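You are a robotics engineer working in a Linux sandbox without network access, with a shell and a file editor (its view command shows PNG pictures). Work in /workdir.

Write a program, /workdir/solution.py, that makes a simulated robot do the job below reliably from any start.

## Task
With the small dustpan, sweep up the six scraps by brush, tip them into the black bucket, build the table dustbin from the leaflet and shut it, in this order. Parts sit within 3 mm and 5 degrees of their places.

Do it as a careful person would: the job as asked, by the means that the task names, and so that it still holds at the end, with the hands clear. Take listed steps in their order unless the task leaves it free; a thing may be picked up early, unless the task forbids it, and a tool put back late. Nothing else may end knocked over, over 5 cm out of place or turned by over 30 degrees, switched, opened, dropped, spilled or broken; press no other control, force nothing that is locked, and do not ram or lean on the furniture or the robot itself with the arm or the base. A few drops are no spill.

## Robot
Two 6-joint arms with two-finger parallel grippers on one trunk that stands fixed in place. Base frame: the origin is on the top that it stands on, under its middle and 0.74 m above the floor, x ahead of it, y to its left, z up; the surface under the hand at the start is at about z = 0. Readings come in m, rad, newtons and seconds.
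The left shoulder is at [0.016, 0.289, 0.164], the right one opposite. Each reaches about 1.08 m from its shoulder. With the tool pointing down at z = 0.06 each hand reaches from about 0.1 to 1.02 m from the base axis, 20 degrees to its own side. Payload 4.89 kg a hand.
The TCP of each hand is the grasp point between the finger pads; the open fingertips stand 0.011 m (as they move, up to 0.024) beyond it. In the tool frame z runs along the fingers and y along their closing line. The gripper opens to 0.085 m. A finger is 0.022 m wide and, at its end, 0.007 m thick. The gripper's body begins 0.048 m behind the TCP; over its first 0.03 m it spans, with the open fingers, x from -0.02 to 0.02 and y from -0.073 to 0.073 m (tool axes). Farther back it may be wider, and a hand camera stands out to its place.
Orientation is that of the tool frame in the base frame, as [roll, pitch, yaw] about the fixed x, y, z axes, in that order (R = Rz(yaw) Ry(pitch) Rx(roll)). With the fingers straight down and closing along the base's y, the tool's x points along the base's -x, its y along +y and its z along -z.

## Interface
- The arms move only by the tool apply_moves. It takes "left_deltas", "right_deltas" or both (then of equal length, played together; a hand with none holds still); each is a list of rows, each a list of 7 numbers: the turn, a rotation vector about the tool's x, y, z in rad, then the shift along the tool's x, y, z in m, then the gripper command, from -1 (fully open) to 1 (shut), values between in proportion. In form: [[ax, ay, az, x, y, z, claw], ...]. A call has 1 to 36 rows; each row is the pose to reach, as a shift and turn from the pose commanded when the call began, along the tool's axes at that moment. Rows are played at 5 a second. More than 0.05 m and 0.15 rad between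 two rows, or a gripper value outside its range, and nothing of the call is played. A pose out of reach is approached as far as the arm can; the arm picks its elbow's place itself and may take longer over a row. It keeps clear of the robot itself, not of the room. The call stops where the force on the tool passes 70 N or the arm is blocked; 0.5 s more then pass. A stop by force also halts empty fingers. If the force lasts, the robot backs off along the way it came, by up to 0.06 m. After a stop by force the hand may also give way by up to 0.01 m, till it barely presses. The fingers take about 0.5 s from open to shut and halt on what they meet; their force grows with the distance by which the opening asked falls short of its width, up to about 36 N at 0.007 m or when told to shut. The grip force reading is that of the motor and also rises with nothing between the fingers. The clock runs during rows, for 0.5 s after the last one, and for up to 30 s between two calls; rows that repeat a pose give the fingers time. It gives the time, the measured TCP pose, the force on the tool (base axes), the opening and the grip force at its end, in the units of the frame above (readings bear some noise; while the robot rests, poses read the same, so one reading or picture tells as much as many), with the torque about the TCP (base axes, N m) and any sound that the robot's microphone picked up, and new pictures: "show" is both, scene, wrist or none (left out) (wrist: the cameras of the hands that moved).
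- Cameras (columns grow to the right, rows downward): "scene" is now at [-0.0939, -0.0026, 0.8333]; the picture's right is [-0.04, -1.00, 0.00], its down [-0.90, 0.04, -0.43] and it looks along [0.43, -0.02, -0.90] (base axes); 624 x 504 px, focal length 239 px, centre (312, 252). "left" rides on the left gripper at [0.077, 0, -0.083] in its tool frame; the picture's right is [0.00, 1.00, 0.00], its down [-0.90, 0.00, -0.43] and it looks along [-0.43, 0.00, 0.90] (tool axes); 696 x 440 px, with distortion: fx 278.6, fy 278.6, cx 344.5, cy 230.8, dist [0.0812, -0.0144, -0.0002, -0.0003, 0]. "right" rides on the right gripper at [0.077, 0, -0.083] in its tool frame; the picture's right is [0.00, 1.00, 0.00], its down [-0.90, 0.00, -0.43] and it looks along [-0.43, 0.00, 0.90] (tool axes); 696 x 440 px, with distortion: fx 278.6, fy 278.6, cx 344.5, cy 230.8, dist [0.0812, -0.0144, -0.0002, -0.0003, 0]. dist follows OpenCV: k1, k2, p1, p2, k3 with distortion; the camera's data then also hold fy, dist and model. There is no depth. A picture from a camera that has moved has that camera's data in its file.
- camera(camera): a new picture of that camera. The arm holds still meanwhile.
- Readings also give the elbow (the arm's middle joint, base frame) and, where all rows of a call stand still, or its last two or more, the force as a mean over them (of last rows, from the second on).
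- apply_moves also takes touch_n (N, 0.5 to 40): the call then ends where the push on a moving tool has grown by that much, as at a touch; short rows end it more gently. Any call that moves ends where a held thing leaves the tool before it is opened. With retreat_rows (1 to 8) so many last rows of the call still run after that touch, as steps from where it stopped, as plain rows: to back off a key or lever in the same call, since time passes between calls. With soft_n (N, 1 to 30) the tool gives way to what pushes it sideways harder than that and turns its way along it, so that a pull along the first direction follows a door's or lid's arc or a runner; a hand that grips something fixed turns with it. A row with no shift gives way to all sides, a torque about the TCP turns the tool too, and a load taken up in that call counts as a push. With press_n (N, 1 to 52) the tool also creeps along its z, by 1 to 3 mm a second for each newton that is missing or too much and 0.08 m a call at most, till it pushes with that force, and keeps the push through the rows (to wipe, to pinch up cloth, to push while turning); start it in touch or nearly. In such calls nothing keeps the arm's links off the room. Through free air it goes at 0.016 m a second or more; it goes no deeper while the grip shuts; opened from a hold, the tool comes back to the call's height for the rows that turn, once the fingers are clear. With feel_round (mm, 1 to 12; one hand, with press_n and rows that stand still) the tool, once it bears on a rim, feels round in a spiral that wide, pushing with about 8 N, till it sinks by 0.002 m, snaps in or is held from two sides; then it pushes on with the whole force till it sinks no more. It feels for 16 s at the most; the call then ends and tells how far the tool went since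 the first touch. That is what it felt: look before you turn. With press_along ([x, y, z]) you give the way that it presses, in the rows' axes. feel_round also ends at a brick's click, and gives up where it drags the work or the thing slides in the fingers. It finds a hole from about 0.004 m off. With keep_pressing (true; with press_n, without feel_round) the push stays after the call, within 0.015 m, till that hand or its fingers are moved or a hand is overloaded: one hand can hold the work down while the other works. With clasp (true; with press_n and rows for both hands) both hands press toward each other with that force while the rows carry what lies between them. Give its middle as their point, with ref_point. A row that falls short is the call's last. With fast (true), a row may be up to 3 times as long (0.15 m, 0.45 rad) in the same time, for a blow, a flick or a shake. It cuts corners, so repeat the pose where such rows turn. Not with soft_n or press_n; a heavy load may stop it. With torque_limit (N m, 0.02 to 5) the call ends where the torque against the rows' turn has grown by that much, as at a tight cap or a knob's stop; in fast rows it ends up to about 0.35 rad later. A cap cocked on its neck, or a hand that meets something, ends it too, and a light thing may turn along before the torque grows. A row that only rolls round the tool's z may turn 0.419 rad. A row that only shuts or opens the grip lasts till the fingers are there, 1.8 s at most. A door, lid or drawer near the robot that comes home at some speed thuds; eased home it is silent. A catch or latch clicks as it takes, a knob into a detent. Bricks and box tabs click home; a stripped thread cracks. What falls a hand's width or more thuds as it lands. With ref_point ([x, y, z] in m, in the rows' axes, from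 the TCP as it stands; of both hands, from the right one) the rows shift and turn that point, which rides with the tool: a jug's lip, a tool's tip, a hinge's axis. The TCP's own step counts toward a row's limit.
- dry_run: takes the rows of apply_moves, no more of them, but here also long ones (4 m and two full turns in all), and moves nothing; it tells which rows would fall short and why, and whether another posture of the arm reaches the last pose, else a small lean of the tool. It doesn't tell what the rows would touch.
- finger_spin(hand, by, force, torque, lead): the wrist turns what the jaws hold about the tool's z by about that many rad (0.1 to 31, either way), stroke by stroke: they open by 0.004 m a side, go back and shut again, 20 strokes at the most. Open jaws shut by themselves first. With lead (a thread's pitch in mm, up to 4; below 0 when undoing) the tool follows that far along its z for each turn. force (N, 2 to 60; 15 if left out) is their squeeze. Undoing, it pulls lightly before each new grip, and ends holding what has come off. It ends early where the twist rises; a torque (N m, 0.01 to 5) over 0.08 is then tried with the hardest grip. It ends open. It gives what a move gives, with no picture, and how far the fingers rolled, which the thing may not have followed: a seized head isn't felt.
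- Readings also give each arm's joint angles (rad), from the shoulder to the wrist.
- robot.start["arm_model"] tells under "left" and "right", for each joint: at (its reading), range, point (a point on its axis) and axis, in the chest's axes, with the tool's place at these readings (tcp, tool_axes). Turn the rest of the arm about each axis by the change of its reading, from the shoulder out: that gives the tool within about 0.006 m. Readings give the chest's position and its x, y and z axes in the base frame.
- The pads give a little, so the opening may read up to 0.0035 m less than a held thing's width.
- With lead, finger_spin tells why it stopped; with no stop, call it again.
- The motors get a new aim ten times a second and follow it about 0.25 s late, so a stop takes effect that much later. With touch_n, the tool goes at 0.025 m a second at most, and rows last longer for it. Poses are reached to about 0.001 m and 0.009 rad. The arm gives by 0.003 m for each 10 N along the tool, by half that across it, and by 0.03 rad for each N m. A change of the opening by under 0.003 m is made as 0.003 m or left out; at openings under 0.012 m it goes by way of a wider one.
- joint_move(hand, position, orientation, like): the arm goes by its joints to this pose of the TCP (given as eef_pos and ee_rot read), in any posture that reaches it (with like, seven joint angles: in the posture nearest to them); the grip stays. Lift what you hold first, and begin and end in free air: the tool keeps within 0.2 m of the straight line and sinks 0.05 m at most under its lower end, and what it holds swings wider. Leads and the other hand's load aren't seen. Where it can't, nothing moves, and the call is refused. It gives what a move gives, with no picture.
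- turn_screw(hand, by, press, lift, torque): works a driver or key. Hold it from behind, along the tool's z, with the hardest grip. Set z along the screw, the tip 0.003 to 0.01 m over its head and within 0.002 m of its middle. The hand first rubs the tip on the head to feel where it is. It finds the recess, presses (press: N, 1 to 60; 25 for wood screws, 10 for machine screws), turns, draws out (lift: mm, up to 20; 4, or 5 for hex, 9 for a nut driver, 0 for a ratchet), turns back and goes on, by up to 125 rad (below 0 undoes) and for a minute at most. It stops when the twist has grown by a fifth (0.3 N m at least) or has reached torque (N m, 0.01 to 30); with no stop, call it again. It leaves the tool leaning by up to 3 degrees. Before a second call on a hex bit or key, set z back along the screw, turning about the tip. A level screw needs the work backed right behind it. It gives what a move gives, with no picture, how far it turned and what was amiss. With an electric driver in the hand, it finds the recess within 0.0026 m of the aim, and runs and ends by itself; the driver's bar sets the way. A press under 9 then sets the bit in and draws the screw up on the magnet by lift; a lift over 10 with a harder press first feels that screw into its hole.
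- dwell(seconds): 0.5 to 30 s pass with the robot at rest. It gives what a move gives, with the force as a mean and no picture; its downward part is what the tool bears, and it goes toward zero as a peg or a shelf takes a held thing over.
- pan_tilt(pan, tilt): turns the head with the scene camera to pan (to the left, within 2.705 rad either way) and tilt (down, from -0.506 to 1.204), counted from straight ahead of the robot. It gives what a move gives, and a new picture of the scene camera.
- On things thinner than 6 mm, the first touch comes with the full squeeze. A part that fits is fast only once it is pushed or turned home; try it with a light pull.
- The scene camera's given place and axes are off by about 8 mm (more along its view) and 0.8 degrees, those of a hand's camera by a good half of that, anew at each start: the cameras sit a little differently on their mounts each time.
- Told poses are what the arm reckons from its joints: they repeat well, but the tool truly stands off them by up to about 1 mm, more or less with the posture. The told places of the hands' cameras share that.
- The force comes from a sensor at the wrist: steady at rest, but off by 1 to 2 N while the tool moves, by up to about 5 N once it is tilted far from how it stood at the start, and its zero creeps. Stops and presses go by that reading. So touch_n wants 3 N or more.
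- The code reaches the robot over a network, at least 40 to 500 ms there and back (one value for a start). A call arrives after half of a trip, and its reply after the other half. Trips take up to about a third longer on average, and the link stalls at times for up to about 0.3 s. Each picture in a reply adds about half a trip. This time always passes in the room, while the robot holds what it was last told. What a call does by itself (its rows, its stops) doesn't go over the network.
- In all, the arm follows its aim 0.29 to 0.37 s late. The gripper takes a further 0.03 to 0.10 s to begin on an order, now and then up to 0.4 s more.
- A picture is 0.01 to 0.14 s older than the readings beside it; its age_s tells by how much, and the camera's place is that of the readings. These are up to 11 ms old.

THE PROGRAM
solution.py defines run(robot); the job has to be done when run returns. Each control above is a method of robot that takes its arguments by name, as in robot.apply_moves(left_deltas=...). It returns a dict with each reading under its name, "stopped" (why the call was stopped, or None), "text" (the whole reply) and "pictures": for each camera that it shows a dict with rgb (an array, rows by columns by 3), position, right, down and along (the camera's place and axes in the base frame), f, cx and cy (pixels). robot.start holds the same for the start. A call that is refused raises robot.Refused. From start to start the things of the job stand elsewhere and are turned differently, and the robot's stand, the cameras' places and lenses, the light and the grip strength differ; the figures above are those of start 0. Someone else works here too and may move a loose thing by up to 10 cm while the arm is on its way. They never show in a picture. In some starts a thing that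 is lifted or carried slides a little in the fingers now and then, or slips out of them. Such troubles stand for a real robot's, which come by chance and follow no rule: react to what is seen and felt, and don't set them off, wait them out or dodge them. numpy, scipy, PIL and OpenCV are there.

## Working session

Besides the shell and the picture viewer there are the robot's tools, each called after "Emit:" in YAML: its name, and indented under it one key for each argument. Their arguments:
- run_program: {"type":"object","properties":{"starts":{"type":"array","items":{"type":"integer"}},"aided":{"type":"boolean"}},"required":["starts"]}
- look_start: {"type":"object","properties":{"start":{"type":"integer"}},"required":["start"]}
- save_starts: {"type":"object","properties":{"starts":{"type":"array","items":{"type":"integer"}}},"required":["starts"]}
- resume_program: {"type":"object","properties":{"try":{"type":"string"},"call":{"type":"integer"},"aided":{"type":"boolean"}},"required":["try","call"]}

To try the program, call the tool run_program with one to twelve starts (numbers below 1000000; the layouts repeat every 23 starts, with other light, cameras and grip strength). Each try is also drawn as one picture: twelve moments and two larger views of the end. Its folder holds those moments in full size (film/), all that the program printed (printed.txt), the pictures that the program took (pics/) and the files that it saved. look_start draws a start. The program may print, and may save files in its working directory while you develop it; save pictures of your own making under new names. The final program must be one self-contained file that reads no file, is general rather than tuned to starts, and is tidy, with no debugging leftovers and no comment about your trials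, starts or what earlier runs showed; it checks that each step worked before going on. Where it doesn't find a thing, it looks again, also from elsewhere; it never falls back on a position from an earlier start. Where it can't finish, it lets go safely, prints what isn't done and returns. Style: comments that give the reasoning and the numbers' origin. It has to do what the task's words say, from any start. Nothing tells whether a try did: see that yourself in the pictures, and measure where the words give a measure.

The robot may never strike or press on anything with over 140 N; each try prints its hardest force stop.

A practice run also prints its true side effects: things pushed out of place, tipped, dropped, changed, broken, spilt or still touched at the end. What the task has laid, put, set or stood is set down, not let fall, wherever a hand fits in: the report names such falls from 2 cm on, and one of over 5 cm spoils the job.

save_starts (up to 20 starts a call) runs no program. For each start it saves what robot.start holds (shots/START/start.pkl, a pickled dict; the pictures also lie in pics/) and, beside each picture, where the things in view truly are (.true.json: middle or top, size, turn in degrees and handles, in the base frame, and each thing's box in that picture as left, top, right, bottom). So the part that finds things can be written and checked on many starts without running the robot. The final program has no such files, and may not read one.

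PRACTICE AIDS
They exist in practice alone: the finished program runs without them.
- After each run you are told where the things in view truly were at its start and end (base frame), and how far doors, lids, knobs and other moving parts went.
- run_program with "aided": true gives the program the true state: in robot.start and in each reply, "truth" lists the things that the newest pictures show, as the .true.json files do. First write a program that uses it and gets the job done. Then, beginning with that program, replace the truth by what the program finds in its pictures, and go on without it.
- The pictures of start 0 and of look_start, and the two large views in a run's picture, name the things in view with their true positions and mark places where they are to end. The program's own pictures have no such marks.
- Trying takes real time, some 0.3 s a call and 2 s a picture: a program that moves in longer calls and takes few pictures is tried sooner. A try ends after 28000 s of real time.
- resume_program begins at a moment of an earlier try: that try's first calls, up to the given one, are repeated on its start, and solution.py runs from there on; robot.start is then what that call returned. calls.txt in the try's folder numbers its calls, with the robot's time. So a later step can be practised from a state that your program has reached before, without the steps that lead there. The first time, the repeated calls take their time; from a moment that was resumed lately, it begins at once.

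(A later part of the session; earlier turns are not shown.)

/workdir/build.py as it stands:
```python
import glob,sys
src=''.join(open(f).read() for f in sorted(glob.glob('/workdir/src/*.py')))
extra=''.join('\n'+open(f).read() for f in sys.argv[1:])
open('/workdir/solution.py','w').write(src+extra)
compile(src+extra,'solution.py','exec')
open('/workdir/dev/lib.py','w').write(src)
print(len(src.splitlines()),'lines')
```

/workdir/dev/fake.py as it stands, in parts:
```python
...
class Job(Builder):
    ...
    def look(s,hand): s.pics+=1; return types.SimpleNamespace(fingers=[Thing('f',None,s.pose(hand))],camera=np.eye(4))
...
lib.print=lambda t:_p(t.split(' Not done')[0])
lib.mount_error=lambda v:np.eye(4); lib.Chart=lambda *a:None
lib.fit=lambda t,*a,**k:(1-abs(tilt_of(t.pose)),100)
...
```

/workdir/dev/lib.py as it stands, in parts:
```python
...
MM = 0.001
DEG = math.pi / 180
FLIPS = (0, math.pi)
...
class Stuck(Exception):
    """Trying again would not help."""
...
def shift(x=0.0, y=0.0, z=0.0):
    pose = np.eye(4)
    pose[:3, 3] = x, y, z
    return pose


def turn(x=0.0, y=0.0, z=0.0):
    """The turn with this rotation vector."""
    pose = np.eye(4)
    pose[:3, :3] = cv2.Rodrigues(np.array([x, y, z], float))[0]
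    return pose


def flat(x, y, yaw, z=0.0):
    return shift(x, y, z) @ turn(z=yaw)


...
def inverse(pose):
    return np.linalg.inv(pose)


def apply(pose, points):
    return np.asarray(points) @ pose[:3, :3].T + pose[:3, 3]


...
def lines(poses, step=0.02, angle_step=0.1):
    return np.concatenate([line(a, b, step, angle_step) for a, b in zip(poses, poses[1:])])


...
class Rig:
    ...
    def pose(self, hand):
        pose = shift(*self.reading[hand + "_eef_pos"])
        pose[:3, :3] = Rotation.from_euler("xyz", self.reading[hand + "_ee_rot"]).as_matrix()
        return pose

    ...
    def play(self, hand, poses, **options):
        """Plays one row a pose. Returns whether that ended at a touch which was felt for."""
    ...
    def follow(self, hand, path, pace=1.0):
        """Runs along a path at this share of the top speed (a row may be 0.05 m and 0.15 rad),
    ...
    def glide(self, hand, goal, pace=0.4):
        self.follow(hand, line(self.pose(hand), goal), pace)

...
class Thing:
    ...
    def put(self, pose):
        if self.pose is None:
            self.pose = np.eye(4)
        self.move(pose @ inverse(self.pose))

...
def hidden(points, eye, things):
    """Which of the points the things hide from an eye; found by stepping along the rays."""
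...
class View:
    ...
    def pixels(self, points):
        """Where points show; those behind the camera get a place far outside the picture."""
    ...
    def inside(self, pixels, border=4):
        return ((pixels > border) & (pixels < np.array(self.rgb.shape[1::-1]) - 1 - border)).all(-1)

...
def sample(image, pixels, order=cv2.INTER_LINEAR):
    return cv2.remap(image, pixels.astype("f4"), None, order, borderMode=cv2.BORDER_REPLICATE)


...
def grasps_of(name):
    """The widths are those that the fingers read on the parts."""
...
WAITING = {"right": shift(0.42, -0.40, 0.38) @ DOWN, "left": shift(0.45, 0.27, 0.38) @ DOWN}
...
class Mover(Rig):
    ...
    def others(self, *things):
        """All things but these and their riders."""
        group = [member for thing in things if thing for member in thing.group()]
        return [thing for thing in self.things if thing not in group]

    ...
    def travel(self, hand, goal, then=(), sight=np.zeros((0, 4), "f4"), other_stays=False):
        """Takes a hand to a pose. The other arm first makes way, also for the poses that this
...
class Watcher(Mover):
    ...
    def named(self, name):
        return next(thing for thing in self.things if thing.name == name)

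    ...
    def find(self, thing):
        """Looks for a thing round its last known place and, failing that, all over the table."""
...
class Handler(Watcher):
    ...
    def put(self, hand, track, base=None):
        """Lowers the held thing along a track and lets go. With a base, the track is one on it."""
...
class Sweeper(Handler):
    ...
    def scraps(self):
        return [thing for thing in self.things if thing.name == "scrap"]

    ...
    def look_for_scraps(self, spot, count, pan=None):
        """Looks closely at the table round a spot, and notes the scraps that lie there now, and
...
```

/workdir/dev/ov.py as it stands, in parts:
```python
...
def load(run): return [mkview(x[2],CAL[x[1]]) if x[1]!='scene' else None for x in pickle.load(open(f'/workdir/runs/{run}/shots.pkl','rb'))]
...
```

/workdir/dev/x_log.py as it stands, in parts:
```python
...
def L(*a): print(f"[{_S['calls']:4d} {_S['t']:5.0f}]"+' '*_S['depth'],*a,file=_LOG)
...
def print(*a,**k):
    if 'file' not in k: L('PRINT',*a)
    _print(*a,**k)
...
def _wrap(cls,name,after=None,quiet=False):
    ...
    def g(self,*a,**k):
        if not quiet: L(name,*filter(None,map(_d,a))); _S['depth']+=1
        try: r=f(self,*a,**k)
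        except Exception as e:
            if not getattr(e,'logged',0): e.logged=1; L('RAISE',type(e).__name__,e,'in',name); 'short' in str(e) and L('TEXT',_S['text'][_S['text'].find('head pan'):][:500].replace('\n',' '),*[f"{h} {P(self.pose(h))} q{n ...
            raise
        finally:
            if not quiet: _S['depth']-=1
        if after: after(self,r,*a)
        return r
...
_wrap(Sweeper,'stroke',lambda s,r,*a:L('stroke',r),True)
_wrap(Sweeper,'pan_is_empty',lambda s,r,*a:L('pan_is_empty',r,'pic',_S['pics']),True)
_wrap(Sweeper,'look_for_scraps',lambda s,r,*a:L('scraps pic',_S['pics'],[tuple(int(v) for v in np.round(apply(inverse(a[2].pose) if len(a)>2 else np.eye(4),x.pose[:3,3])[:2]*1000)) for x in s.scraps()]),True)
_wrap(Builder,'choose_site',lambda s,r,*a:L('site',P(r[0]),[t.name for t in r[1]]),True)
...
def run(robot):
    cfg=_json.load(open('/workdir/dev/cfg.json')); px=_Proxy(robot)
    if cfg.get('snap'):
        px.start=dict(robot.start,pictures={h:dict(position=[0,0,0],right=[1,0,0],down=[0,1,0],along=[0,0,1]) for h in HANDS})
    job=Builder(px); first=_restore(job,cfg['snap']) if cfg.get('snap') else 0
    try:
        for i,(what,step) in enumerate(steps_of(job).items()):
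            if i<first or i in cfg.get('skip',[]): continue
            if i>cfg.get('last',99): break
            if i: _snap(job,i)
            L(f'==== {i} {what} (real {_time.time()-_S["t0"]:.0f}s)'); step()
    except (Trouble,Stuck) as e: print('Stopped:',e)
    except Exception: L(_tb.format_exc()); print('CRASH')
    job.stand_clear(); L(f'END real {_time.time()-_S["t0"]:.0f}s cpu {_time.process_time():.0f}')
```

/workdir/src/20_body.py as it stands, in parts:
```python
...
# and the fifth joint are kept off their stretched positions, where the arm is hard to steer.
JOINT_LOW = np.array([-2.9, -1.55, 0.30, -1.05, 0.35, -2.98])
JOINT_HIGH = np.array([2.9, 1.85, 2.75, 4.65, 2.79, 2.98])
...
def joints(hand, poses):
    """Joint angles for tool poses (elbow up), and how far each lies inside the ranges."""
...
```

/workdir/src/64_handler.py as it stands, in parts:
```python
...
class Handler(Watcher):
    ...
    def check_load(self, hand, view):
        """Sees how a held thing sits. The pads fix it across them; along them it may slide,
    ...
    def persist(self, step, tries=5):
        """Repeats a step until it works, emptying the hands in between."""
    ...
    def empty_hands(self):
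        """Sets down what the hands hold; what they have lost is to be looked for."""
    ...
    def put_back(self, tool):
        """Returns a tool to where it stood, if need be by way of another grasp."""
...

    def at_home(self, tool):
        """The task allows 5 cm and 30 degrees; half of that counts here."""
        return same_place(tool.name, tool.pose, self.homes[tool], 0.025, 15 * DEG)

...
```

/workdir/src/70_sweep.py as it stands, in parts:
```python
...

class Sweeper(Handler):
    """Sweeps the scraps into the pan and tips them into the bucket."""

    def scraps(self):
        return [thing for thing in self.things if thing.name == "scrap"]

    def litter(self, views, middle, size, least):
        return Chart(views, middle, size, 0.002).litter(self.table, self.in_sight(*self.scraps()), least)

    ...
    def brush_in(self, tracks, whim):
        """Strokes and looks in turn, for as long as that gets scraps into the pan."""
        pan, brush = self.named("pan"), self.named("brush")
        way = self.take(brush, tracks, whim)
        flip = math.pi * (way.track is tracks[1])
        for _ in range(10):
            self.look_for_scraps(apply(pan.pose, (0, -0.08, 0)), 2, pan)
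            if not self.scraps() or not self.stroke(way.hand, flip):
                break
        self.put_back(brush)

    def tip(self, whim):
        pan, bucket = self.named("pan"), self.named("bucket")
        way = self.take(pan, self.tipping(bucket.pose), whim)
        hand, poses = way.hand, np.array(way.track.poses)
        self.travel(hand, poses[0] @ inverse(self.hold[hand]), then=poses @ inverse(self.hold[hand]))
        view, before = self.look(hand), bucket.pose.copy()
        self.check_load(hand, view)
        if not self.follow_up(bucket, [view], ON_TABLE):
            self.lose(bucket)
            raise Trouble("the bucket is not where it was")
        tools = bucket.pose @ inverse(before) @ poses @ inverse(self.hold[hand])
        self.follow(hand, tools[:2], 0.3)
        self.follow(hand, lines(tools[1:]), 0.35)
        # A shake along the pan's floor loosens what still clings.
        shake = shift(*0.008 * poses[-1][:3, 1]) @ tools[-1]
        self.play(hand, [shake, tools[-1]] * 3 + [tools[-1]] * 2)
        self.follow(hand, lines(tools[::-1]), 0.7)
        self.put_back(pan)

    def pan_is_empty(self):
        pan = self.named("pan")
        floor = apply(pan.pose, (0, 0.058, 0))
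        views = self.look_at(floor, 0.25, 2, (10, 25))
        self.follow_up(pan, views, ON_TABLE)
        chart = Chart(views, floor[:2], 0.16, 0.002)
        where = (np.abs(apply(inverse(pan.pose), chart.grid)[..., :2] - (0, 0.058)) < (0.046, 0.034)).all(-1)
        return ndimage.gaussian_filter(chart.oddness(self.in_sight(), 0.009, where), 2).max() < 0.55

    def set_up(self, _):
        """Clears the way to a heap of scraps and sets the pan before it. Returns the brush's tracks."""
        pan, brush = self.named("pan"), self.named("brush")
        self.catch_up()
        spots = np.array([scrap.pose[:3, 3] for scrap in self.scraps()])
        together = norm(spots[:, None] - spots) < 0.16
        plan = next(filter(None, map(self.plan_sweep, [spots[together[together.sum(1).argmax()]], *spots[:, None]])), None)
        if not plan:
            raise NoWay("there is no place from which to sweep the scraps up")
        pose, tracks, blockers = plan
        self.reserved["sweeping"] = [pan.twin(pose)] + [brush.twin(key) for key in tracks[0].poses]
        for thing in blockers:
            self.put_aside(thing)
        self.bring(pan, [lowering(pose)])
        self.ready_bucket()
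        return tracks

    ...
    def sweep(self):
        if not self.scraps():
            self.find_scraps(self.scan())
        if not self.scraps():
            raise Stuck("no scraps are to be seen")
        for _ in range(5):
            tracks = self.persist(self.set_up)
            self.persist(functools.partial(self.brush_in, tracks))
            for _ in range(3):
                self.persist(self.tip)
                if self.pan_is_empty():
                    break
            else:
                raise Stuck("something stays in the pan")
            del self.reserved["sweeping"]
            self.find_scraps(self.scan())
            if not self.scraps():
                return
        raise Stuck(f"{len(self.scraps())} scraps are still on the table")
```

```bash
cd /workdir; ./lg | tail -n +16 | cut -c1-200 | head -120
```

```text
[  51   137] scraps pic 15 [(186, -115), (192, -43), (244, -79), (310, -113), (250, -139), (294, -45)]
[  51   137] ==== 1 sweep the scraps into the bucket (real 89s)
[  51   137] set_up 0.0
[  51   137]  bring pan
[  51   137]   pick pan <right w18 c0.31 at[  0. 123.  44.] lean15>
[  56   158]    fu pan pic16 0.52/225 d[ 4.9 -0.6  0. ] 0.5deg (115.2 -221.5 0.4 y-94 t0.0)  | true-mid [-5.  1. -0.] y-93.0 t0
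[  58   160]    fu pan pic17 0.55/213 d[ 0.1 -0.3  0. ] 0.3deg (115.2 -222.2 0.4 y-93 t0.0)  | true-mid [-5.  1. -0.] y-93.0 t0
[  60   166]    feel right False left [-0.1 -0.  -0.4] F [ 1.  0. -0.]
[  61   167]    grip right 18.0
[  63   170]    fu pan pic18 0.59/102 d[-1.4 -0.2 -0.3] 1.5deg (113.0 -222.4 28.3 y-93 t1.9)  | true-mid [-3. -0.  1.] y-93.0 t1
[  63   170]   put right to(302.1 -187.4 0.0 y-150 t0.0)
[  66   175]    fu pan pic19 0.69/101 d[-0.1 -0.2  0.6] 0.9deg (304.1 -186.6 25.4 y-151 t0.5)  | true-mid [-1.  3. -0.] y-150.0 t1
[  68   180]    feel right False left [-0.6 -0.1 -0.7] F [-1. -0.  3.]
[  71   184]   fu pan pic20 0.57/221 d[ 0.  -0.8  0. ] 0.8deg (301.1 -188.8 0.0 y-149 t0.0)  | true-mid [-1.  3.  0.] y-149.0 t0
[  71   184]  bring bucket
[  71   184]   pick bucket <right w3 c2.19 at[ -2.  48. 120.] lean15>
[  77   212]    fu bucket pic21 0.72/115 d[ 0.9 -0.7  0. ] 0.2deg (321.7 496.9 -0.0 y112 t0.0)  | true-mid [1. 0. 0.] y112.0 t0
[  79   218]    feel right False left [-0.6 -0.  -0.2] F [-1. -1.  1.]
[  80   220]    grip right 2.7
[  82   222]    fu bucket pic22 0.80/81 d[-0.4  0.1 -0.6] 0.6deg (321.5 497.0 24.8 y112 t0.4)  | true-mid [0. 0. 0.] y112.0 t0
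[  82   222]   put right to(540.0 -380.0 0.0 y157 t0.0)
[  87   238]    fu bucket pic23 0.80/81 d[-0.2 -0.1 -0.3] 0.1deg (539.7 -379.3 24.7 y157 t0.2)  | true-mid [ 0. -0.  0.] y157.0 t0
[  89   242]    feel right False left [ 0.4  0.2 -0.6] F [-0.  0.  2.]
[  92   247]   fu bucket pic24 0.66/114 d[-0.8 -0.2  0. ] 0.3deg (539.2 -380.2 0.0 y157 t0.0)  | true-mid [-0.  0.  0.] y157.0 t0
[  92   247] brush_in 0.0
[  92   247]  pick brush <right w34 c0.32 at[ 0.  0. 55.] lean0>
[  96   254]   fu brush pic25 0.54/109 d[ 2.  -0.1  0. ] 0.3deg (435.3 -191.6 0.0 y170 t0.0)  | true-mid [-0. -0. 15.] y-10.0 t0
[  98   260]   feel right False left [-0.4 -0.5 -0.8] F [-0. -0.  1.]
[  99   262]   grip right 34.0
[ 101   264]   fu brush pic26 0.57/123 d[ 1.1  0.3 -2.9] 0.4deg (435.9 -191.2 21.5 y170 t0.2)  | true-mid [-1. -1. 19.] y-9.0 t0
[ 109   283]  fu pan pic28 0.61/555 d[-2.9  3.9  0. ] 0.3deg (298.5 -184.7 0.0 y-149 t0.0)  | true-mid [ 2. -0.  0.] y-149.0 t0
[ 109   283]  scraps pic 28 [(63, -115), (19, -177), (-5, -119), (-67, -122), (-47, -57), (21, -64)]
[ 115   298]  fu brush pic29 0.58/123 d[-1.3 -0.5 -1. ] 0.7deg (174.7 -10.6 36.1 y-142 t0.8)  | true-mid [ 1. -0. 19.] y38.0 t1
[ 119   312]  stroke True
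[ 128   332]  fu pan pic31 0.57/653 d[-1.   1.4  0. ] 0.2deg (297.3 -183.5 0.0 y-149 t0.0)  | true-mid [ 2. -2.  0.] y-149.0 t0
[ 128   332]  scraps pic 31 [(61, -115), (-66, -121), (-45, -55)]
[ 133   346]  fu brush pic32 0.63/113 d[0.1 0.  0.9] 1.0deg (314.8 -16.3 38.1 y160 t1.1)  | true-mid [-0. -1. 18.] y-21.0 t0
[ 138   366]  stroke True
[ 147   386]  fu pan pic34 0.56/647 d[ 1.4 -1.6  0. ] 0.6deg (298.0 -185.5 0.0 y-149 t0.0)  | true-mid [ 2. -1.  0.] y-149.0 t0
[ 147   386]  scraps pic 34 [(59, -117)]
[ 152   400]  fu brush pic35 0.62/113 d[-0.1  0.2  0.1] 0.2deg (166.9 -73.2 37.2 y-121 t0.3)  | true-mid [ 1. -1. 18.] y59.0 t2
[ 156   415]  stroke True
[ 165   435]  fu pan pic37 0.57/648 d[ 0.3 -0.1  0. ] 0.1deg (298.1 -185.7 0.0 y-149 t0.0)  | true-mid [ 2. -1.  0.] y-149.0 t0
[ 165   435]  scraps pic 37 []
[ 165   435]  put_back brush
[ 165   435]   put right to(435.3 -191.6 0.0 y170 t0.0)
[ 170   449]    fu brush pic38 0.63/112 d[-0.2 -0.   0. ] 0.2deg (434.8 -190.9 25.4 y170 t0.3)  | true-mid [ 0. -1. 18.] y-10.0 t2
[ 172   453]    feel right False left [-0.2  0.1 -0.1] F [0. 0. 0.]
[ 175   458]   fu brush pic39 0.60/109 d[ 8.  -0.5  0. ] 0.6deg (443.4 -192.1 0.0 y170 t0.0)  | true-mid [-0. -1. 15.] y-11.0 t0
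[ 175   458] tip 0.0
[ 175   458]  pick pan <right w18 c1.01 at[  0. 126.  43.] lean42>
[ 179   464]   fu pan pic40 0.58/331 d[ 1.1 -0.1  0. ] 0.0deg (299.1 -185.9 0.0 y-149 t0.0)  | true-mid [ 1. -1.  0.] y-149.0 t0
[ 181   471]   feel right False left [-0.3 -0.4 -0.1] F [-1. -1.  2.]
[ 182   472]   grip right 18.0
[ 184   475]   fu pan pic41 0.56/308 d[ 0.5 -0.7 -0.5] 0.4deg (298.8 -186.8 24.4 y-148 t0.5)  | true-mid [-1.  1.  0.] y-148.0 t0
[ 188   483]  fu pan pic42 0.57/307 d[-0.5 -0.3  0.3] 0.4deg (534.3 -389.5 156.3 y158 t8.1)  | true-mid [1. 1. 1.] y157.0 t8
[ 188   483]  fu bucket pic42 0.81/56 d[-0.6 -0.2  0. ] 0.4deg (538.6 -380.3 0.0 y157 t0.0)  | true-mid [0. 0. 0.] y157.0 t0
[ 190   492]  HEARD thud
[ 192   499]  put_back pan
[ 192   499]   put right to(115.2 -222.2 0.4 y-93 t0.0)
[ 195   508]    fu pan pic43 0.59/313 d[-0.1 -0.4 -0.2] 0.2deg (115.5 -222.9 25.5 y-93 t0.4)  | true-mid [-1. -0.  0.] y-93.0 t1
[ 197   512]    feel right False left [ 0.1  0.  -0.5] F [ 1.  1. -0.]
[ 200   517]   fu pan pic44 0.57/331 d[0.  0.2 0. ] 0.1deg (115.3 -222.2 0.4 y-93 t0.0)  | true-mid [-2. -0. -0.] y-93.0 t0
[ 207   530] fu pan pic46 0.57/673 d[-1.1 -0.2  0. ] 0.2deg (114.2 -222.1 0.4 y-93 t0.0)  | true-mid [-1. -0. -0.] y-93.0 t0
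[ 207   530] pan_is_empty False pic 46
[ 207   530] tip 0.0
[ 207   530]  pick pan <right w18 c0.97 at[  0. 126.  43.] lean42>
[ 211   539]   fu pan pic47 0.56/331 d[1.1 0.4 0. ] 0.3deg (115.2 -222.1 0.4 y-93 t0.0)  | true-mid [-2. -0. -0.] y-93.0 t0
[ 213   545]   feel right False left [-0.4 -0.9 -0.2] F [ 2.  1. -0.]
[ 214   547]   grip right 18.0
[ 216   549]   fu pan pic48 0.60/309 d[ 0.6 -0.2 -0.8] 0.6deg (114.7 -221.4 26.0 y-93 t0.8)  | true-mid [-1.  0.  0.] y-93.0 t0
[ 220   560]  fu pan pic49 0.57/309 d[-0.4 -1.1 -0.8] 0.8deg (533.7 -390.6 157.1 y157 t9.1)  | true-mid [1. 2. 2.] y157.0 t8
[ 220   560]  fu bucket pic49 0.81/55 d[ 0.2 -0.3  0. ] 0.0deg (538.8 -380.7 0.0 y157 t0.0)  | true-mid [0. 1. 0.] y157.0 t0
[ 224   576]  put_back pan
[ 224   576]   put right to(115.2 -222.2 0.4 y-93 t0.0)
[ 227   584]    fu pan pic50 0.60/316 d[ 0.2 -0.1  0.1] 0.3deg (114.9 -222.1 25.2 y-93 t0.4)  | true-mid [-2.  0.  1.] y-93.0 t2
[ 229   589]    feel right True left [-0.3  0.4 -0.7] F [1. 2. 1.]
[ 232   594]   fu pan pic51 0.59/331 d[-1.4 -0.4  0. ] 0.5deg (113.8 -223.4 0.4 y-93 t0.0)  | true-mid [-1. -1. -0.] y-93.0 t0
[ 239   607] fu pan pic53 0.59/673 d[ 2.3 -0.4  0. ] 0.3deg (116.1 -223.3 0.4 y-93 t0.0)  | true-mid [-4. -0. -0.] y-93.0 t0
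[ 239   607] pan_is_empty False pic 53
[ 239   607] tip 0.0
[ 239   607]  pick pan <right w18 c0.97 at[  0. 126.  43.] lean42>
[ 243   616]   fu pan pic54 0.58/331 d[-2.3  0.2  0. ] 0.2deg (113.9 -223.4 0.4 y-93 t0.0)  | true-mid [-1. -0. -0.] y-93.0 t0
[ 245   622]   feel right False left [ 0.  -0.6 -0.3] F [ 1.  1. -0.]
[ 246   624]   grip right 18.0
[ 248   626]   fu pan pic55 0.58/315 d[ 0.6 -0.1 -0.7] 1.7deg (113.9 -223.2 27.6 y-93 t1.7)  | true-mid [-2.  0.  0.] y-93.0 t0
[ 252   637]  fu pan pic56 0.57/308 d[-0.3 -0.4 -0.2] 0.5deg (534.0 -390.0 155.4 y157 t7.8)  | true-mid [0. 2. 0.] y157.0 t7
[ 252   637]  fu bucket pic56 0.78/59 d[0.  0.2 0. ] 0.1deg (538.8 -380.5 0.0 y157 t0.0)  | true-mid [0. 0. 0.] y157.0 t0
[ 256   653]  put_back pan
[ 256   653]   put right to(115.2 -222.2 0.4 y-93 t0.0)
[ 259   661]    fu pan pic57 0.60/314 d[ 0.4 -0.1 -0.2] 0.2deg (115.6 -221.4 25.1 y-93 t0.2)  | true-mid [-2. -1.  0.] y-93.0 t1
[ 261   666]    feel right False left [-0.7  0.5 -0.5] F [2. 1. 1.]
[ 264   670]   fu pan pic58 0.56/333 d[ 1.8 -0.3  0. ] 0.5deg (117.0 -223.2 0.4 y-93 t0.0)  | true-mid [-3. -1. -0.] y-93.0 t0
[ 271   684] fu pan pic60 0.60/673 d[-0.4 -0.5  0. ] 0.1deg (116.6 -223.5 0.4 y-93 t0.0)  | true-mid [-3. -0. -0.] y-93.0 t0
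[ 271   684] pan_is_empty False pic 60
[ 271   684] PRINT Stopped: something stays in the pan
[ 275   694] END real 449s cpu 68
```

```bash
cd /workdir; ls runs/025_start5/pics | sed -n '88,96p'; cat > dev/pp.py <<'EOF'
import sys,glob,cv2,numpy as np
run=sorted(glob.glob('/workdir/runs/%s*'%sys.argv[1]))[-1]; F=sorted(glob.glob(run+'/pics/*.png')); F=[f for f in F if not f.split('/')[-1].startswith('000')]
ims=[]
for a in sys.argv[2:]:
    f=F[int(a)-1]; im=cv2.imread(f); im=cv2.resize(im,(696,440)); cv2.putText(im,a+' '+f.split('/')[-1],(5,20),0,0.6,(0,255,255),2); ims.append(im)
ims+=[0*ims[0]]*(len(ims)%2 if len(ims)>1 else 0)
cv2.imwrite('/workdir/pics/t.png',np.vstack([np.hstack(ims[i:i+2]) for i in range(0,len(ims),2)]))
EOF
python3 dev/pp.py 025 45 46 37 42
```

```text
220_right.png
224_right.json
224_right.png
232_right.json
232_right.png
237_right.json
237_right.png
242_right.json
242_right.png
```

View /workdir/pics/t.png

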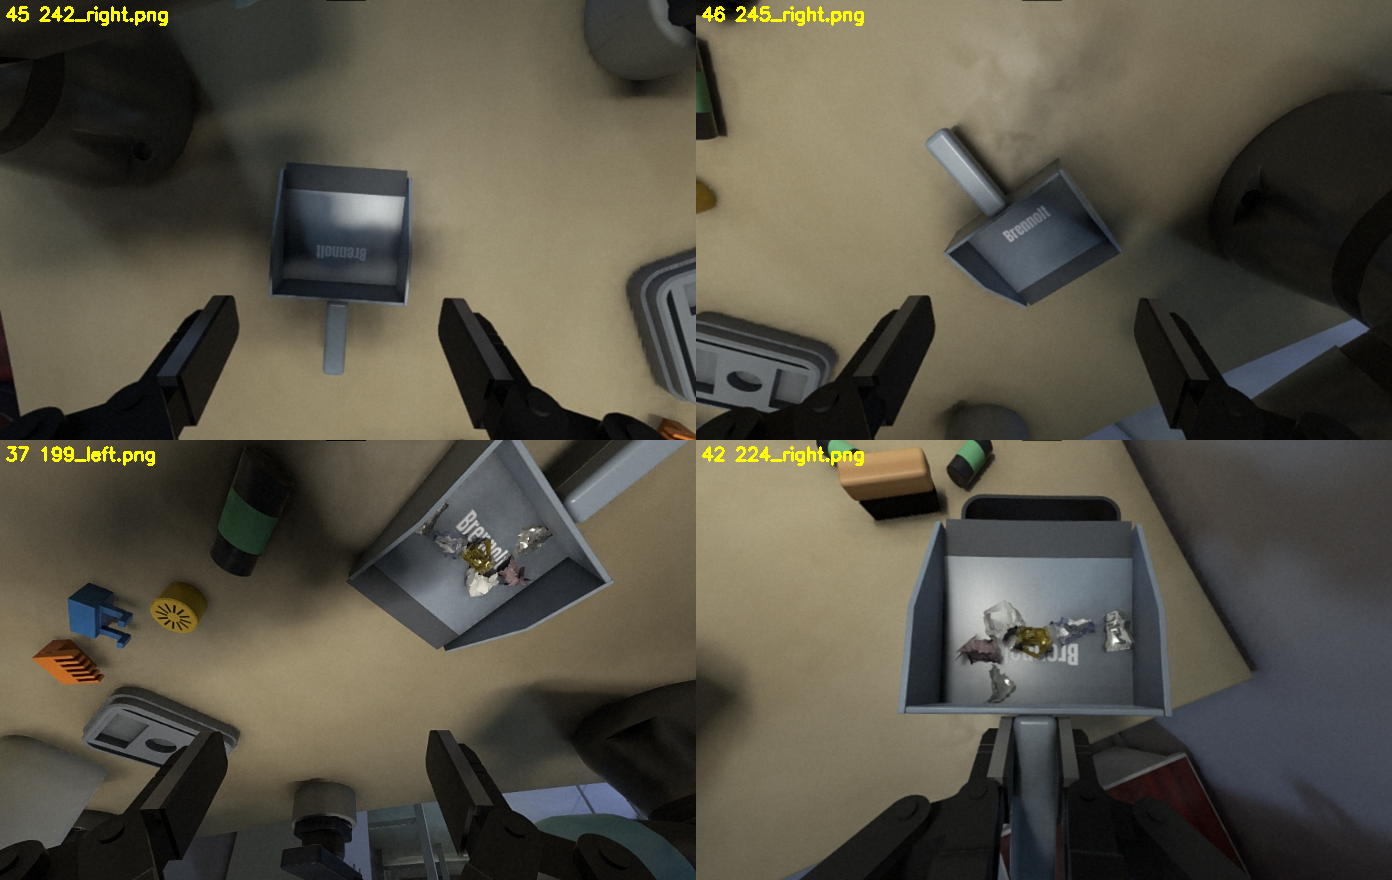

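```bash
cd /workdir; python3 - <<'EOF'
p='/workdir/src/70_sweep.py'; s=open(p).read()
old=s[s.index("        self.follow(hand, tools[:2], 0.3)"):s.index("    def set_up(self")]
new='''        # A shake along the pan's floor loosens what still clings.
        shake = shift(*0.008 * poses[-1][:3, 1]) @ tools[-1]
        for _ in range(3):
            self.follow(hand, lines(tools), 0.35)
            self.play(hand, [shake, tools[-1]] * 3 + [tools[-1]] * 2)
            self.follow(hand, lines(tools[::-1]), 0.7)
            view = self.look(hand)
            self.check_load(hand, view)
            if blot_on(pan, view) < BLOT:
                return
        raise Stuck("something stays in the pan")

'''
s=s.replace(old,new)
old=s[s.index("            for _ in range(3):\n                self.persist(self.tip)"):s.index('            del self.reserved["sweeping"]')]
s=s.replace(old,"""            self.persist(self.tip)
            self.stow(self.named("pan"))
""")
s=s.replace("        self.put_back(brush)\n","        self.stow(brush)\n")
s=s.replace('''class Sweeper(Handler):''','''def floor_of(pan, view):
    floor = apply(pan.pose, np.mgrid[-0.048:0.0485:MM, 0.024:0.094:MM, 0.005:0.006].T[0])
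    shown = ~hidden(floor.reshape(-1, 3), view.camera[:3, 3], [pan] + view.fingers).reshape(floor.shape[:2])
    return sample(view.tones, view.pixels(floor)), shown & view.inside(view.pixels(floor))


BLOT = 9


def blot_on(pan, view):
    tones, shown = floor_of(pan, view)
    return 0


class Sweeper(Handler):''')
open(p,'w').write(s)
p='/workdir/src/64_handler.py'; s=open(p).read()
s=s.replace('''    def at_home(self, tool):''','''    def stow(self, tool):
        """A tool that cannot go back to its place just now can still do so at the end."""
        try:
            self.put_back(tool)
        except Trouble as trouble:
            print(f"Trouble: {trouble}.")
            self.empty_hands()

    def at_home(self, tool):''')
open(p,'w').write(s)
p='/workdir/dev/x_log.py'; s=open(p).read()
s=s.replace("_wrap(Sweeper,'pan_is_empty',lambda s,r,*a:L('pan_is_empty',r,'pic',_S['pics']),True)\n","""_FL=[]
def _floor(s,r,h,view):
    if s.load[h].name=='pan': _FL.append((_S['pics'],*floor_of(s.load[h],view))); _pickle.dump(_FL,open('floors.pkl','wb'))
_wrap(Handler,'check_load',_floor,True)
""")
open(p,'w').write(s)
p='/workdir/dev/fake.py'; s=open(p).read()
s=s.replace("lib.mount_error=lambda v","lib.blot_on=lambda *a:0\nlib.mount_error=lambda v")
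open(p,'w').write(s)
EOF
echo '{"snap":"/workdir/runs/025_start5/snap1.pkl"}' > dev/cfg.json; python3 build.py dev/x_log.py
```

```text
2386 lines
```

Emit:
resume_program:
  try: "025_start5"
  call: 51
  aided: true

```text
start 5: the program ran to its end; ended at 951 s after 317 calls; force stops 0; side effects: none; picture: runs/026_start5/film.png
truly, at the start (base frame, m): small dustpan middle [0.195, -0.226, 0.02], turned -93.0 degrees; black bucket middle [0.323, 0.497, 0.057], turned 112.0 degrees; bin plinth middle [0.241, 0.092, 0.011], turned -156.0 degrees; small bag roll middle [0.534, -0.17, 0.013], turned -54.0 degrees; small bag roll middle [0.403, -0.121, 0.013], turned -145.0 degrees; charcoal pod middle [0.37, -0.044, 0.012], turned -15.0 degrees; liner hoop middle [0.41, 0.241, 0.006], turned -101.0 degrees; bin shell middle [0.238, 0.296, 0.069], turned -86.0 degrees; lid collar middle [0.563, 0.449, 0.018], turned 6.0 degrees; brush comb middle [0.356, 0.071, 0.011], turned -105.0 degrees; brush hook middle [0.381, 0.011, 0.012], turned 40.0 degrees; label clip middle [0.453, 0.072, 0.009], turned -20.0 degrees; table bin lid middle [0.556, 0.518, 0.085], turned to 96.0 degrees (shut 0.0, open 96.0); leaflet middle [0.614, 0.118, 0.133], turned -90.0 degrees; hand brush middle [0.435, -0.192, 0.042], turned -10.0 degrees; bristles middle [0.436, -0.184, 0.015], turned to -0.0 degrees (shut -45.0, open 45.0)
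truly, at the end (base frame, m): small dustpan middle [0.358, -0.378, 0.02], turned -176.0 degrees; black bucket middle [0.541, -0.38, 0.057], turned 157.0 degrees; bin plinth middle [0.241, 0.092, 0.011], turned -156.0 degrees; small bag roll middle [0.534, -0.17, 0.013], turned -54.0 degrees; small bag roll middle [0.403, -0.121, 0.013], turned -145.0 degrees; charcoal pod middle [0.37, -0.044, 0.012], turned -15.0 degrees; liner hoop middle [0.41, 0.241, 0.006], turned -101.0 degrees; bin shell middle [0.239, 0.296, 0.069], turned -86.0 degrees; lid collar middle [0.563, 0.449, 0.018], turned 6.0 degrees; brush comb middle [0.356, 0.071, 0.011], turned -105.0 degrees; brush hook middle [0.381, 0.011, 0.012], turned 40.0 degrees; label clip middle [0.453, 0.072, 0.009], turned -20.0 degrees; leaflet middle [0.614, 0.118, 0.133], turned -90.0 degrees; toffee wrapper middle [0.381, -0.365, 0.011], turned -171.0 degrees; milk sweet wrapper middle [0.366, -0.355, 0.01], turned -55.0 degrees; foil crumb middle [0.353, -0.369, 0.005], turned 147.0 degrees
truly, parts that move: table bin lid turns from 0 (shut) to 96 (open) degrees: 96 at the start, 96 to 96 on the way, 96 at the end; bristles turns from -45 (shut) to 45 (open) degrees: -0 at the start, -0.2 to -0 on the way, 0 at the end; hot water pot lid turns from 0 (shut) to 85 (open) degrees: -0 at the start, -0 to -0 on the way, -0 at the end; bristles turns from -45 (shut) to 45 (open) degrees: -0 at the start, -0 to -0 on the way, -0 at the end; bristles turns from -45 (shut) to 45 (open) degrees: -0 at the start, -0 to -0 on the way, 0 at the end; bristles turns from -45 (shut) to 45 (open) degrees: 0 at the start, 0 to 0 on the way, 0 at the end; bristles turns from -45 (shut) to 45 (open) degrees: -0.1 at the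 start, -0.1 to -0.1 on the way, -0.1 at the end; bristles turns from -45 (shut) to 45 (open) degrees: 0 at the start, 0 to 0 on the way, 0 at the end
Trouble: the left hand fell 0.012 m and 0.07 rad short.
Trouble: the left hand fell 0.013 m and 0.08 rad short.
Trouble: the left hand fell 0.013 m and 0.08 rad short.
Trouble: the left hand fell 0.013 m and 0.07 rad short.
Trouble: the left hand fell 0.015 m and 0.08 rad short.
Stopped: the left hand fell 0.015 m and 0.08 rad short
```

```bash
cd /workdir; ./lg | sed -n '/put_back pan/,$p' | cut -c1-170 | head -130
```

```text
(no output)
```

```bash
cd /workdir; ./lg | grep -v ' fu ' | sed -n '/brush_in/,$p' | cut -c1-620 | head -50
```

```text
[  93   248] brush_in 0.0
[  93   248]  pick brush <right w34 c0.32 at[ 0.  0. 55.] lean0>
[  99   261]   feel right False left [-0.5 -0.1  0.1] F [ 0. -0.  1.]
[ 100   262]   grip right 34.0
[ 111   285]  scraps pic 28 [(63, -117), (19, -179), (-4, -120), (-69, -123), (-47, -59), (19, -66)]
[ 120   315]  stroke True
[ 129   334]  scraps pic 31 [(-44, -23), (-66, -123), (-51, -53)]
[ 139   372]  stroke True
[ 148   392]  scraps pic 34 [(-67, -124)]
[ 157   422]  stroke True
[ 166   442]  find pan
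[ 178   476]   locate pan [0.62 0.29] (330.8 -237.7 0.4 y-162 t0.0)  | true-mid [ 1.  2. -0.] y-162.0 t0
[ 178   476]  scraps pic 40 [(-27, -16)]
[ 189   514]  stroke True
[ 198   533]  find pan
[ 204   550]   RAISE Trouble the left hand fell 0.012 m and 0.07 rad short in travel
[ 204   550]   TEXT head pan, tilt: [0.251, 1.075] left (283.4 -388.1 180.7 y35 t160.3) q[1.23 1.06 0.   0.39 1.35 1.9  1.87] right (479.9 -420.0 379.7 y-105 t179.2) q[-0.32 -0.22  0.    1.69  1.48  1.58 -0.62]
[ 204   550] PRINT Trouble: the left hand fell 0.012 m and 0.07 rad short.
[ 209   567] feel right True left [ 0.3  0.3 -7.4] F [0. 0. 1.]
[ 211   571] lose brush
[ 211   571] brush_in 0.25
[ 211   571]  find brush
[ 221   593]   locate brush [0.48 0.08] (432.8 -193.0 0.0 y169 t0.0)  | true-mid [ 0. -0. 16.] y-10.0 t0
[ 221   593]  pick brush <right w34 c0.50 at[ 3.  0. 55.] lean15>
[ 229   616]   feel right False left [-0.  -0.1  0.3] F [-0. -1.  0.]
[ 230   618]   grip right 34.0
[ 240   639]  find pan
[ 244   651]   RAISE Trouble the left hand fell 0.013 m and 0.08 rad short in travel
[ 244   651]   TEXT head pan, tilt: [0.251, 1.075] left (283.8 -388.0 181.1 y36 t160.4) q[1.23 1.06 0.   0.39 1.35 1.9  1.87] right (479.9 -419.7 379.8 y118 t165.1) q[-0.2  -0.28  0.    1.78  1.66  1.78 -2.18]
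[ 244   651] PRINT Trouble: the left hand fell 0.013 m and 0.08 rad short.
[ 249   667] feel right True left [-0.6  0.5 -7.3] F [-0. -1.  1.]
[ 251   671] lose brush
[ 251   671] brush_in 0.5
[ 251   671]  find brush
[ 261   690]   locate brush [0.45 0.06] (433.6 -193.2 0.0 y169 t0.0)  | true-mid [ 0.  0. 16.] y-11.0 t0
[ 261   690]  pick brush <right w34 c0.50 at[ 0.  0. 59.] lean0>
[ 266   702]   feel right False left [-0.1 -0.4  0.4] F [ 0.  0. -0.]
[ 267   704]   grip right 34.0
[ 276   724]  find pan
[ 280   735]   RAISE Trouble the left hand fell 0.013 m and 0.08 rad short in travel
[ 280   735]   TEXT head pan, tilt: [0.251, 1.075] left (284.4 -388.3 179.8 y35 t160.4) q[1.23 1.06 0.   0.39 1.35 1.9  1.87] right (479.9 -420.2 380.0 y169 t180.0) q[-0.32 -0.22  0.    1.68  1.46  1.57 -0.14]
[ 280   735] PRINT Trouble: the left hand fell 0.013 m and 0.08 rad short.
[ 285   752] feel right True left [ 0.2 -0.2 -6.7] F [-1. -0.  1.]
[ 287   756] lose brush
[ 287   756] brush_in 0.75
[ 287   756]  find brush
[ 297   778]   locate brush [0.48 0.22] (431.9 -193.0 -0.0 y169 t0.0)  | true-mid [ 0.  0. 16.] y-11.0 t0
[ 297   778]  pick brush <right w34 c0.49 at[ 0.  0. 55.] lean0>
[ 303   793]   feel right False left [-0.2  0.4  0.3] F [ 0.  0. -0.]
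[ 304   795]   grip right 34.0
```

```bash
cd /workdir; ls runs/026_start5/pics | grep png | head -30 | tr '\n' ' '; ./lg | sed -n '/scraps pic 34/,/scraps pic 40/p' | cut -c1-170; python3 dev/pp.py 026 19 21 24 27
```

```text
068_right.png 074_right.png 076_right.png 082_right.png 086_right.png 092_right.png 101_right.png 107_right.png 113_right.png 118_right.png 123_right.png 129_right.png 132_left.png 139_left.png 143_right.png 153_left.png 159_left.png 165_right.png 174_left.png 181_left.png 186_right.png 195_left.png 201_left.png 204_left.png 211_left.png 214_left.png 222_right.png 230_left.png 236_left.png 240_left.png [ 148   392]  scraps pic 34 [(-67, -124)]
[ 152   405]  fu brush pic35 0.61/123 d[-0.2  0.   0.1] 0.1deg (265.0 9.5 37.4 y-179 t0.0)  | true-mid [ 1. -1. 19.] y1.0 t0
[ 157   422]  stroke True
[ 166   442]  fu pan pic37 NOT 0.26/634 d[0. 0. 0.] 0.0deg (297.9 -185.1 -0.0 y-149 t0.0)  | true-mid [ 16. -58.   0.] y-162.0 t0
[ 166   442]  fu pan pic37 NOT 0.25/624 d[ 0. -0.  0.] 0.0deg (297.9 -185.1 -0.0 y-149 t0.0)  | true-mid [ 16. -58.   0.] y-162.0 t0
[ 166   442]  find pan
[ 178   476]   locate pan [0.62 0.29] (330.8 -237.7 0.4 y-162 t0.0)  | true-mid [ 1.  2. -0.] y-162.0 t0
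[ 178   476]  scraps pic 40 [(-27, -16)]
```

View /workdir/pics/t.png

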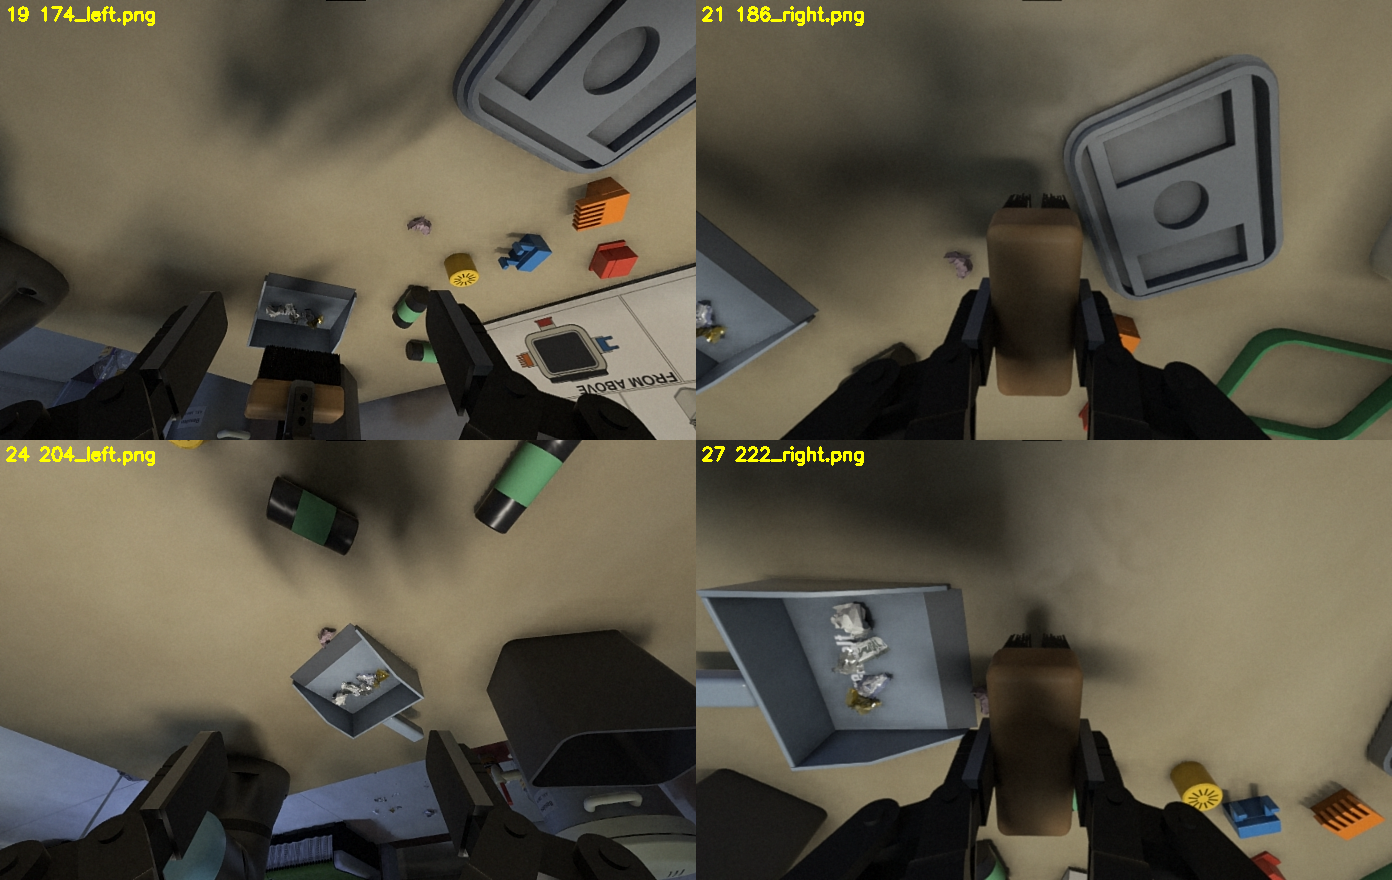

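```bash
cd /workdir; python3 - <<'EOF'
p='/workdir/dev/x_log.py'; s=open(p).read()
s=s.replace("""'short' in str(e) and L('TEXT',_S['text'][_S['text'].find('head pan'):][:500].replace('\\n',' '),""","""'short' in str(e) and L('TEXT',[l[:200] for l in _S['text'].split('\\n') if 'row' in l or 'reach' in l],""")
s=s.replace("""    try:
        for i,(what,step)""","""    if cfg.get('exp'):
        try: exec(open(cfg['exp']).read(),dict(globals(),job=job,cfg=cfg))
        except Exception: L(_tb.format_exc())
        if not cfg.get('go'): return
    try:
        for i,(what,step)""")
open(p,'w').write(s)
p='/workdir/src/20_body.py'; s=open(p).read()
s=s.replace("JOINT_LOW = np.array([-2.9, -1.55, 0.30,","JOINT_LOW = np.array([-2.9, -1.55, 0.45,"); open(p,'w').write(s)
EOF
cat > dev/e1.py <<'EOF'
pan,brush=job.named('pan'),job.named('brush'); job.things=job.others(*job.scraps()); job.claw['right']=1.0
pan.put(flat(0.3308,-0.2377,-162*DEG)); job.named('bucket').put(flat(0.540,-0.380,157*DEG))
g=[g for g in grasps_of('brush') if abs(g.pose[2,3]-0.055)<0.001 and g.pose[2,2]<-0.999][0]
job.load['right'],job.hold['right'],job.grasp['right']=brush,inverse(g.pose),g; brush.put(job.pose('right')@job.hold['right']); job.check_load('right',job.look('right'))
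def rows(*keys):
    return lines([pan.pose@shift(x*MM,y*MM,z*MM)@shift(y=0.014)@turn(x=p*DEG)@shift(y=-0.014)@turn(z=flip)@inverse(job.hold['right']) for x,y,z,p in keys],0.004)
def stroke(keys,pace=0.2):
    global flip
    x,y,z,p=keys[0]
    for flip in FLIPS:
        R=rows((x,y,z+40,p),*keys)
        if joints('right',R)[1].min()>0.2: break
    job.travel('right',R[0],then=R[::5]); job.glide('right',rows((x,y,z+5,p),keys[0])[-1],0.3); R=rows(*keys); job.follow('right',R,pace)
    job.glide('right',pan.pose@shift(0,-0.012,0.002)@inverse(pan.pose)@R[-1],0.15); job.glide('right',shift(z=0.07)@job.pose('right'),0.4)
    job.travel('right',WAITING['right']); b=pan.pose.copy(); job.look_for_scraps(apply(pan.pose,(0,-0.03,0)),1,pan); L('RESULT pan moved',np.round((inverse(b)@pan.pose)[:2,3]*1000),'scraps',len(job.scraps()))
V=cfg['v']; x=-12
if V=='scoop': stroke([(x,-58,2,0),(x,-38,2,0),(x,-18,12,0),(x,-45,12,0),(x,-45,2,0),(x,-20,2,0),(x,5,5,0),(x,42,5,0)])
if V=='tilt': stroke([(x,-58,9,20),(x,-20,9,20),(x,5,12,20),(x,25,9,10),(x,42,5,0)])
if V=='fast': stroke([(x,-100,2,0),(x,-20,2,0),(x,5,5,0),(x,42,5,0)],1.0)
if V=='zig': stroke([(x,-58,2,0),(x,-40,2,0),(x+12,-34,2,0),(x,-28,2,0),(x+12,-22,2,0),(x,-16,2.5,0),(x+12,-10,3,0),(x,5,5,0),(x,42,5,0)])
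EOF
echo '{"snap":"/workdir/runs/025_start5/snap1.pkl","exp":"/workdir/dev/e1.py","v":"scoop"}' > dev/cfg.json; python3 build.py dev/x_log.py
```

```text
2386 lines
```

Emit:
resume_program:
  try: "026_start5"
  call: 178

```text
start 5: the program ran to its end; ended at 524 s after 16 calls; force stops 0; side effects: desk brush is still touched; picture: runs/027_start5/film.png
truly, at the start (base frame, m): small dustpan middle [0.195, -0.226, 0.02], turned -93.0 degrees; black bucket middle [0.323, 0.497, 0.057], turned 112.0 degrees; bin plinth middle [0.241, 0.092, 0.011], turned -156.0 degrees; small bag roll middle [0.534, -0.17, 0.013], turned -54.0 degrees; small bag roll middle [0.403, -0.121, 0.013], turned -145.0 degrees; charcoal pod middle [0.37, -0.044, 0.012], turned -15.0 degrees; liner hoop middle [0.41, 0.241, 0.006], turned -101.0 degrees; bin shell middle [0.238, 0.296, 0.069], turned -86.0 degrees; lid collar middle [0.563, 0.449, 0.018], turned 6.0 degrees; brush comb middle [0.356, 0.071, 0.011], turned -105.0 degrees; brush hook middle [0.381, 0.011, 0.012], turned 40.0 degrees; label clip middle [0.453, 0.072, 0.009], turned -20.0 degrees; table bin lid middle [0.556, 0.518, 0.085], turned to 96.0 degrees (shut 0.0, open 96.0); leaflet middle [0.614, 0.118, 0.133], turned -90.0 degrees; hand brush middle [0.435, -0.192, 0.042], turned -10.0 degrees; bristles middle [0.436, -0.184, 0.015], turned to -0.0 degrees (shut -45.0, open 45.0)
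truly, at the end (base frame, m): small dustpan middle [0.357, -0.377, 0.02], turned -177.0 degrees; black bucket middle [0.541, -0.38, 0.057], turned 157.0 degrees; bin plinth middle [0.241, 0.092, 0.011], turned -156.0 degrees; small bag roll middle [0.534, -0.17, 0.013], turned -54.0 degrees; small bag roll middle [0.403, -0.121, 0.013], turned -145.0 degrees; charcoal pod middle [0.37, -0.044, 0.012], turned -15.0 degrees; liner hoop middle [0.41, 0.241, 0.006], turned -101.0 degrees; bin shell middle [0.239, 0.296, 0.069], turned -86.0 degrees; lid collar middle [0.563, 0.449, 0.018], turned 6.0 degrees; brush comb middle [0.356, 0.071, 0.011], turned -105.0 degrees; brush hook middle [0.381, 0.011, 0.012], turned 40.0 degrees; label clip middle [0.453, 0.072, 0.009], turned -20.0 degrees; hand brush middle [0.42, -0.4, 0.367], turned 0.0 degrees; bristles middle [0.42, -0.392, 0.34], turned to 0.0 degrees (shut -45.0, open 45.0); bristles middle [0.42, -0.409, 0.34], turned to -0.0 degrees (shut -45.0, open 45.0); paper crumb middle [0.374, -0.281, 0.007], turned 23.0 degrees
truly, parts that move: table bin lid turns from 0 (shut) to 96 (open) degrees: 96 at the start, 96 to 96 on the way, 96 at the end; bristles turns from -45 (shut) to 45 (open) degrees: -0 at the start, -0 to -0 on the way, -0 at the end; bristles turns from -45 (shut) to 45 (open) degrees: -0 at the start, -0 to -0 on the way, -0 at the end; bristles turns from -45 (shut) to 45 (open) degrees: -0 at the start, -0 to -0 on the way, -0 at the end; hot water pot lid turns from 0 (shut) to 85 (open) degrees: -0 at the start, -0 to -0 on the way, -0 at the end; bristles turns from -45 (shut) to 45 (open) degrees: 0 at the start, 0 to 0 on the way, 0 at the end; bristles turns from -45 (shut) to 45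 (open) degrees: -0.1 at the start, -0.1 to -0.1 on the way, -0.1 at the end; bristles turns from -45 (shut) to 45 (open) degrees: 0 at the start, 0 to 0 on the way, 0 at the end
```

```bash
cd /workdir; ./lg | cut -c1-200; sed -i 's/scoop/zig/' dev/cfg.json
```

```text
[  52     0] fu brush pic16 0.56/123 d[-0.8 -0.  -3.6] 0.4deg (-170.4 -612.5 440.7 y30 t0.4) 
[  67   524] fu pan pic17 NOT 0.21/341 d[-0.  0.  0.] 0.0deg (330.8 -237.7 0.0 y-162 t0.0) 
[  67   524] fu pan pic17 0.33/319 d[ 22.3 -45.2   0. ] 4.3deg (347.2 -285.1 0.0 y-158 t0.0) 
[  67   524] scraps pic 17 [(46, -14), (86, -165)]
[  67   524] RESULT pan moved [-1. 50.] scraps 2
```

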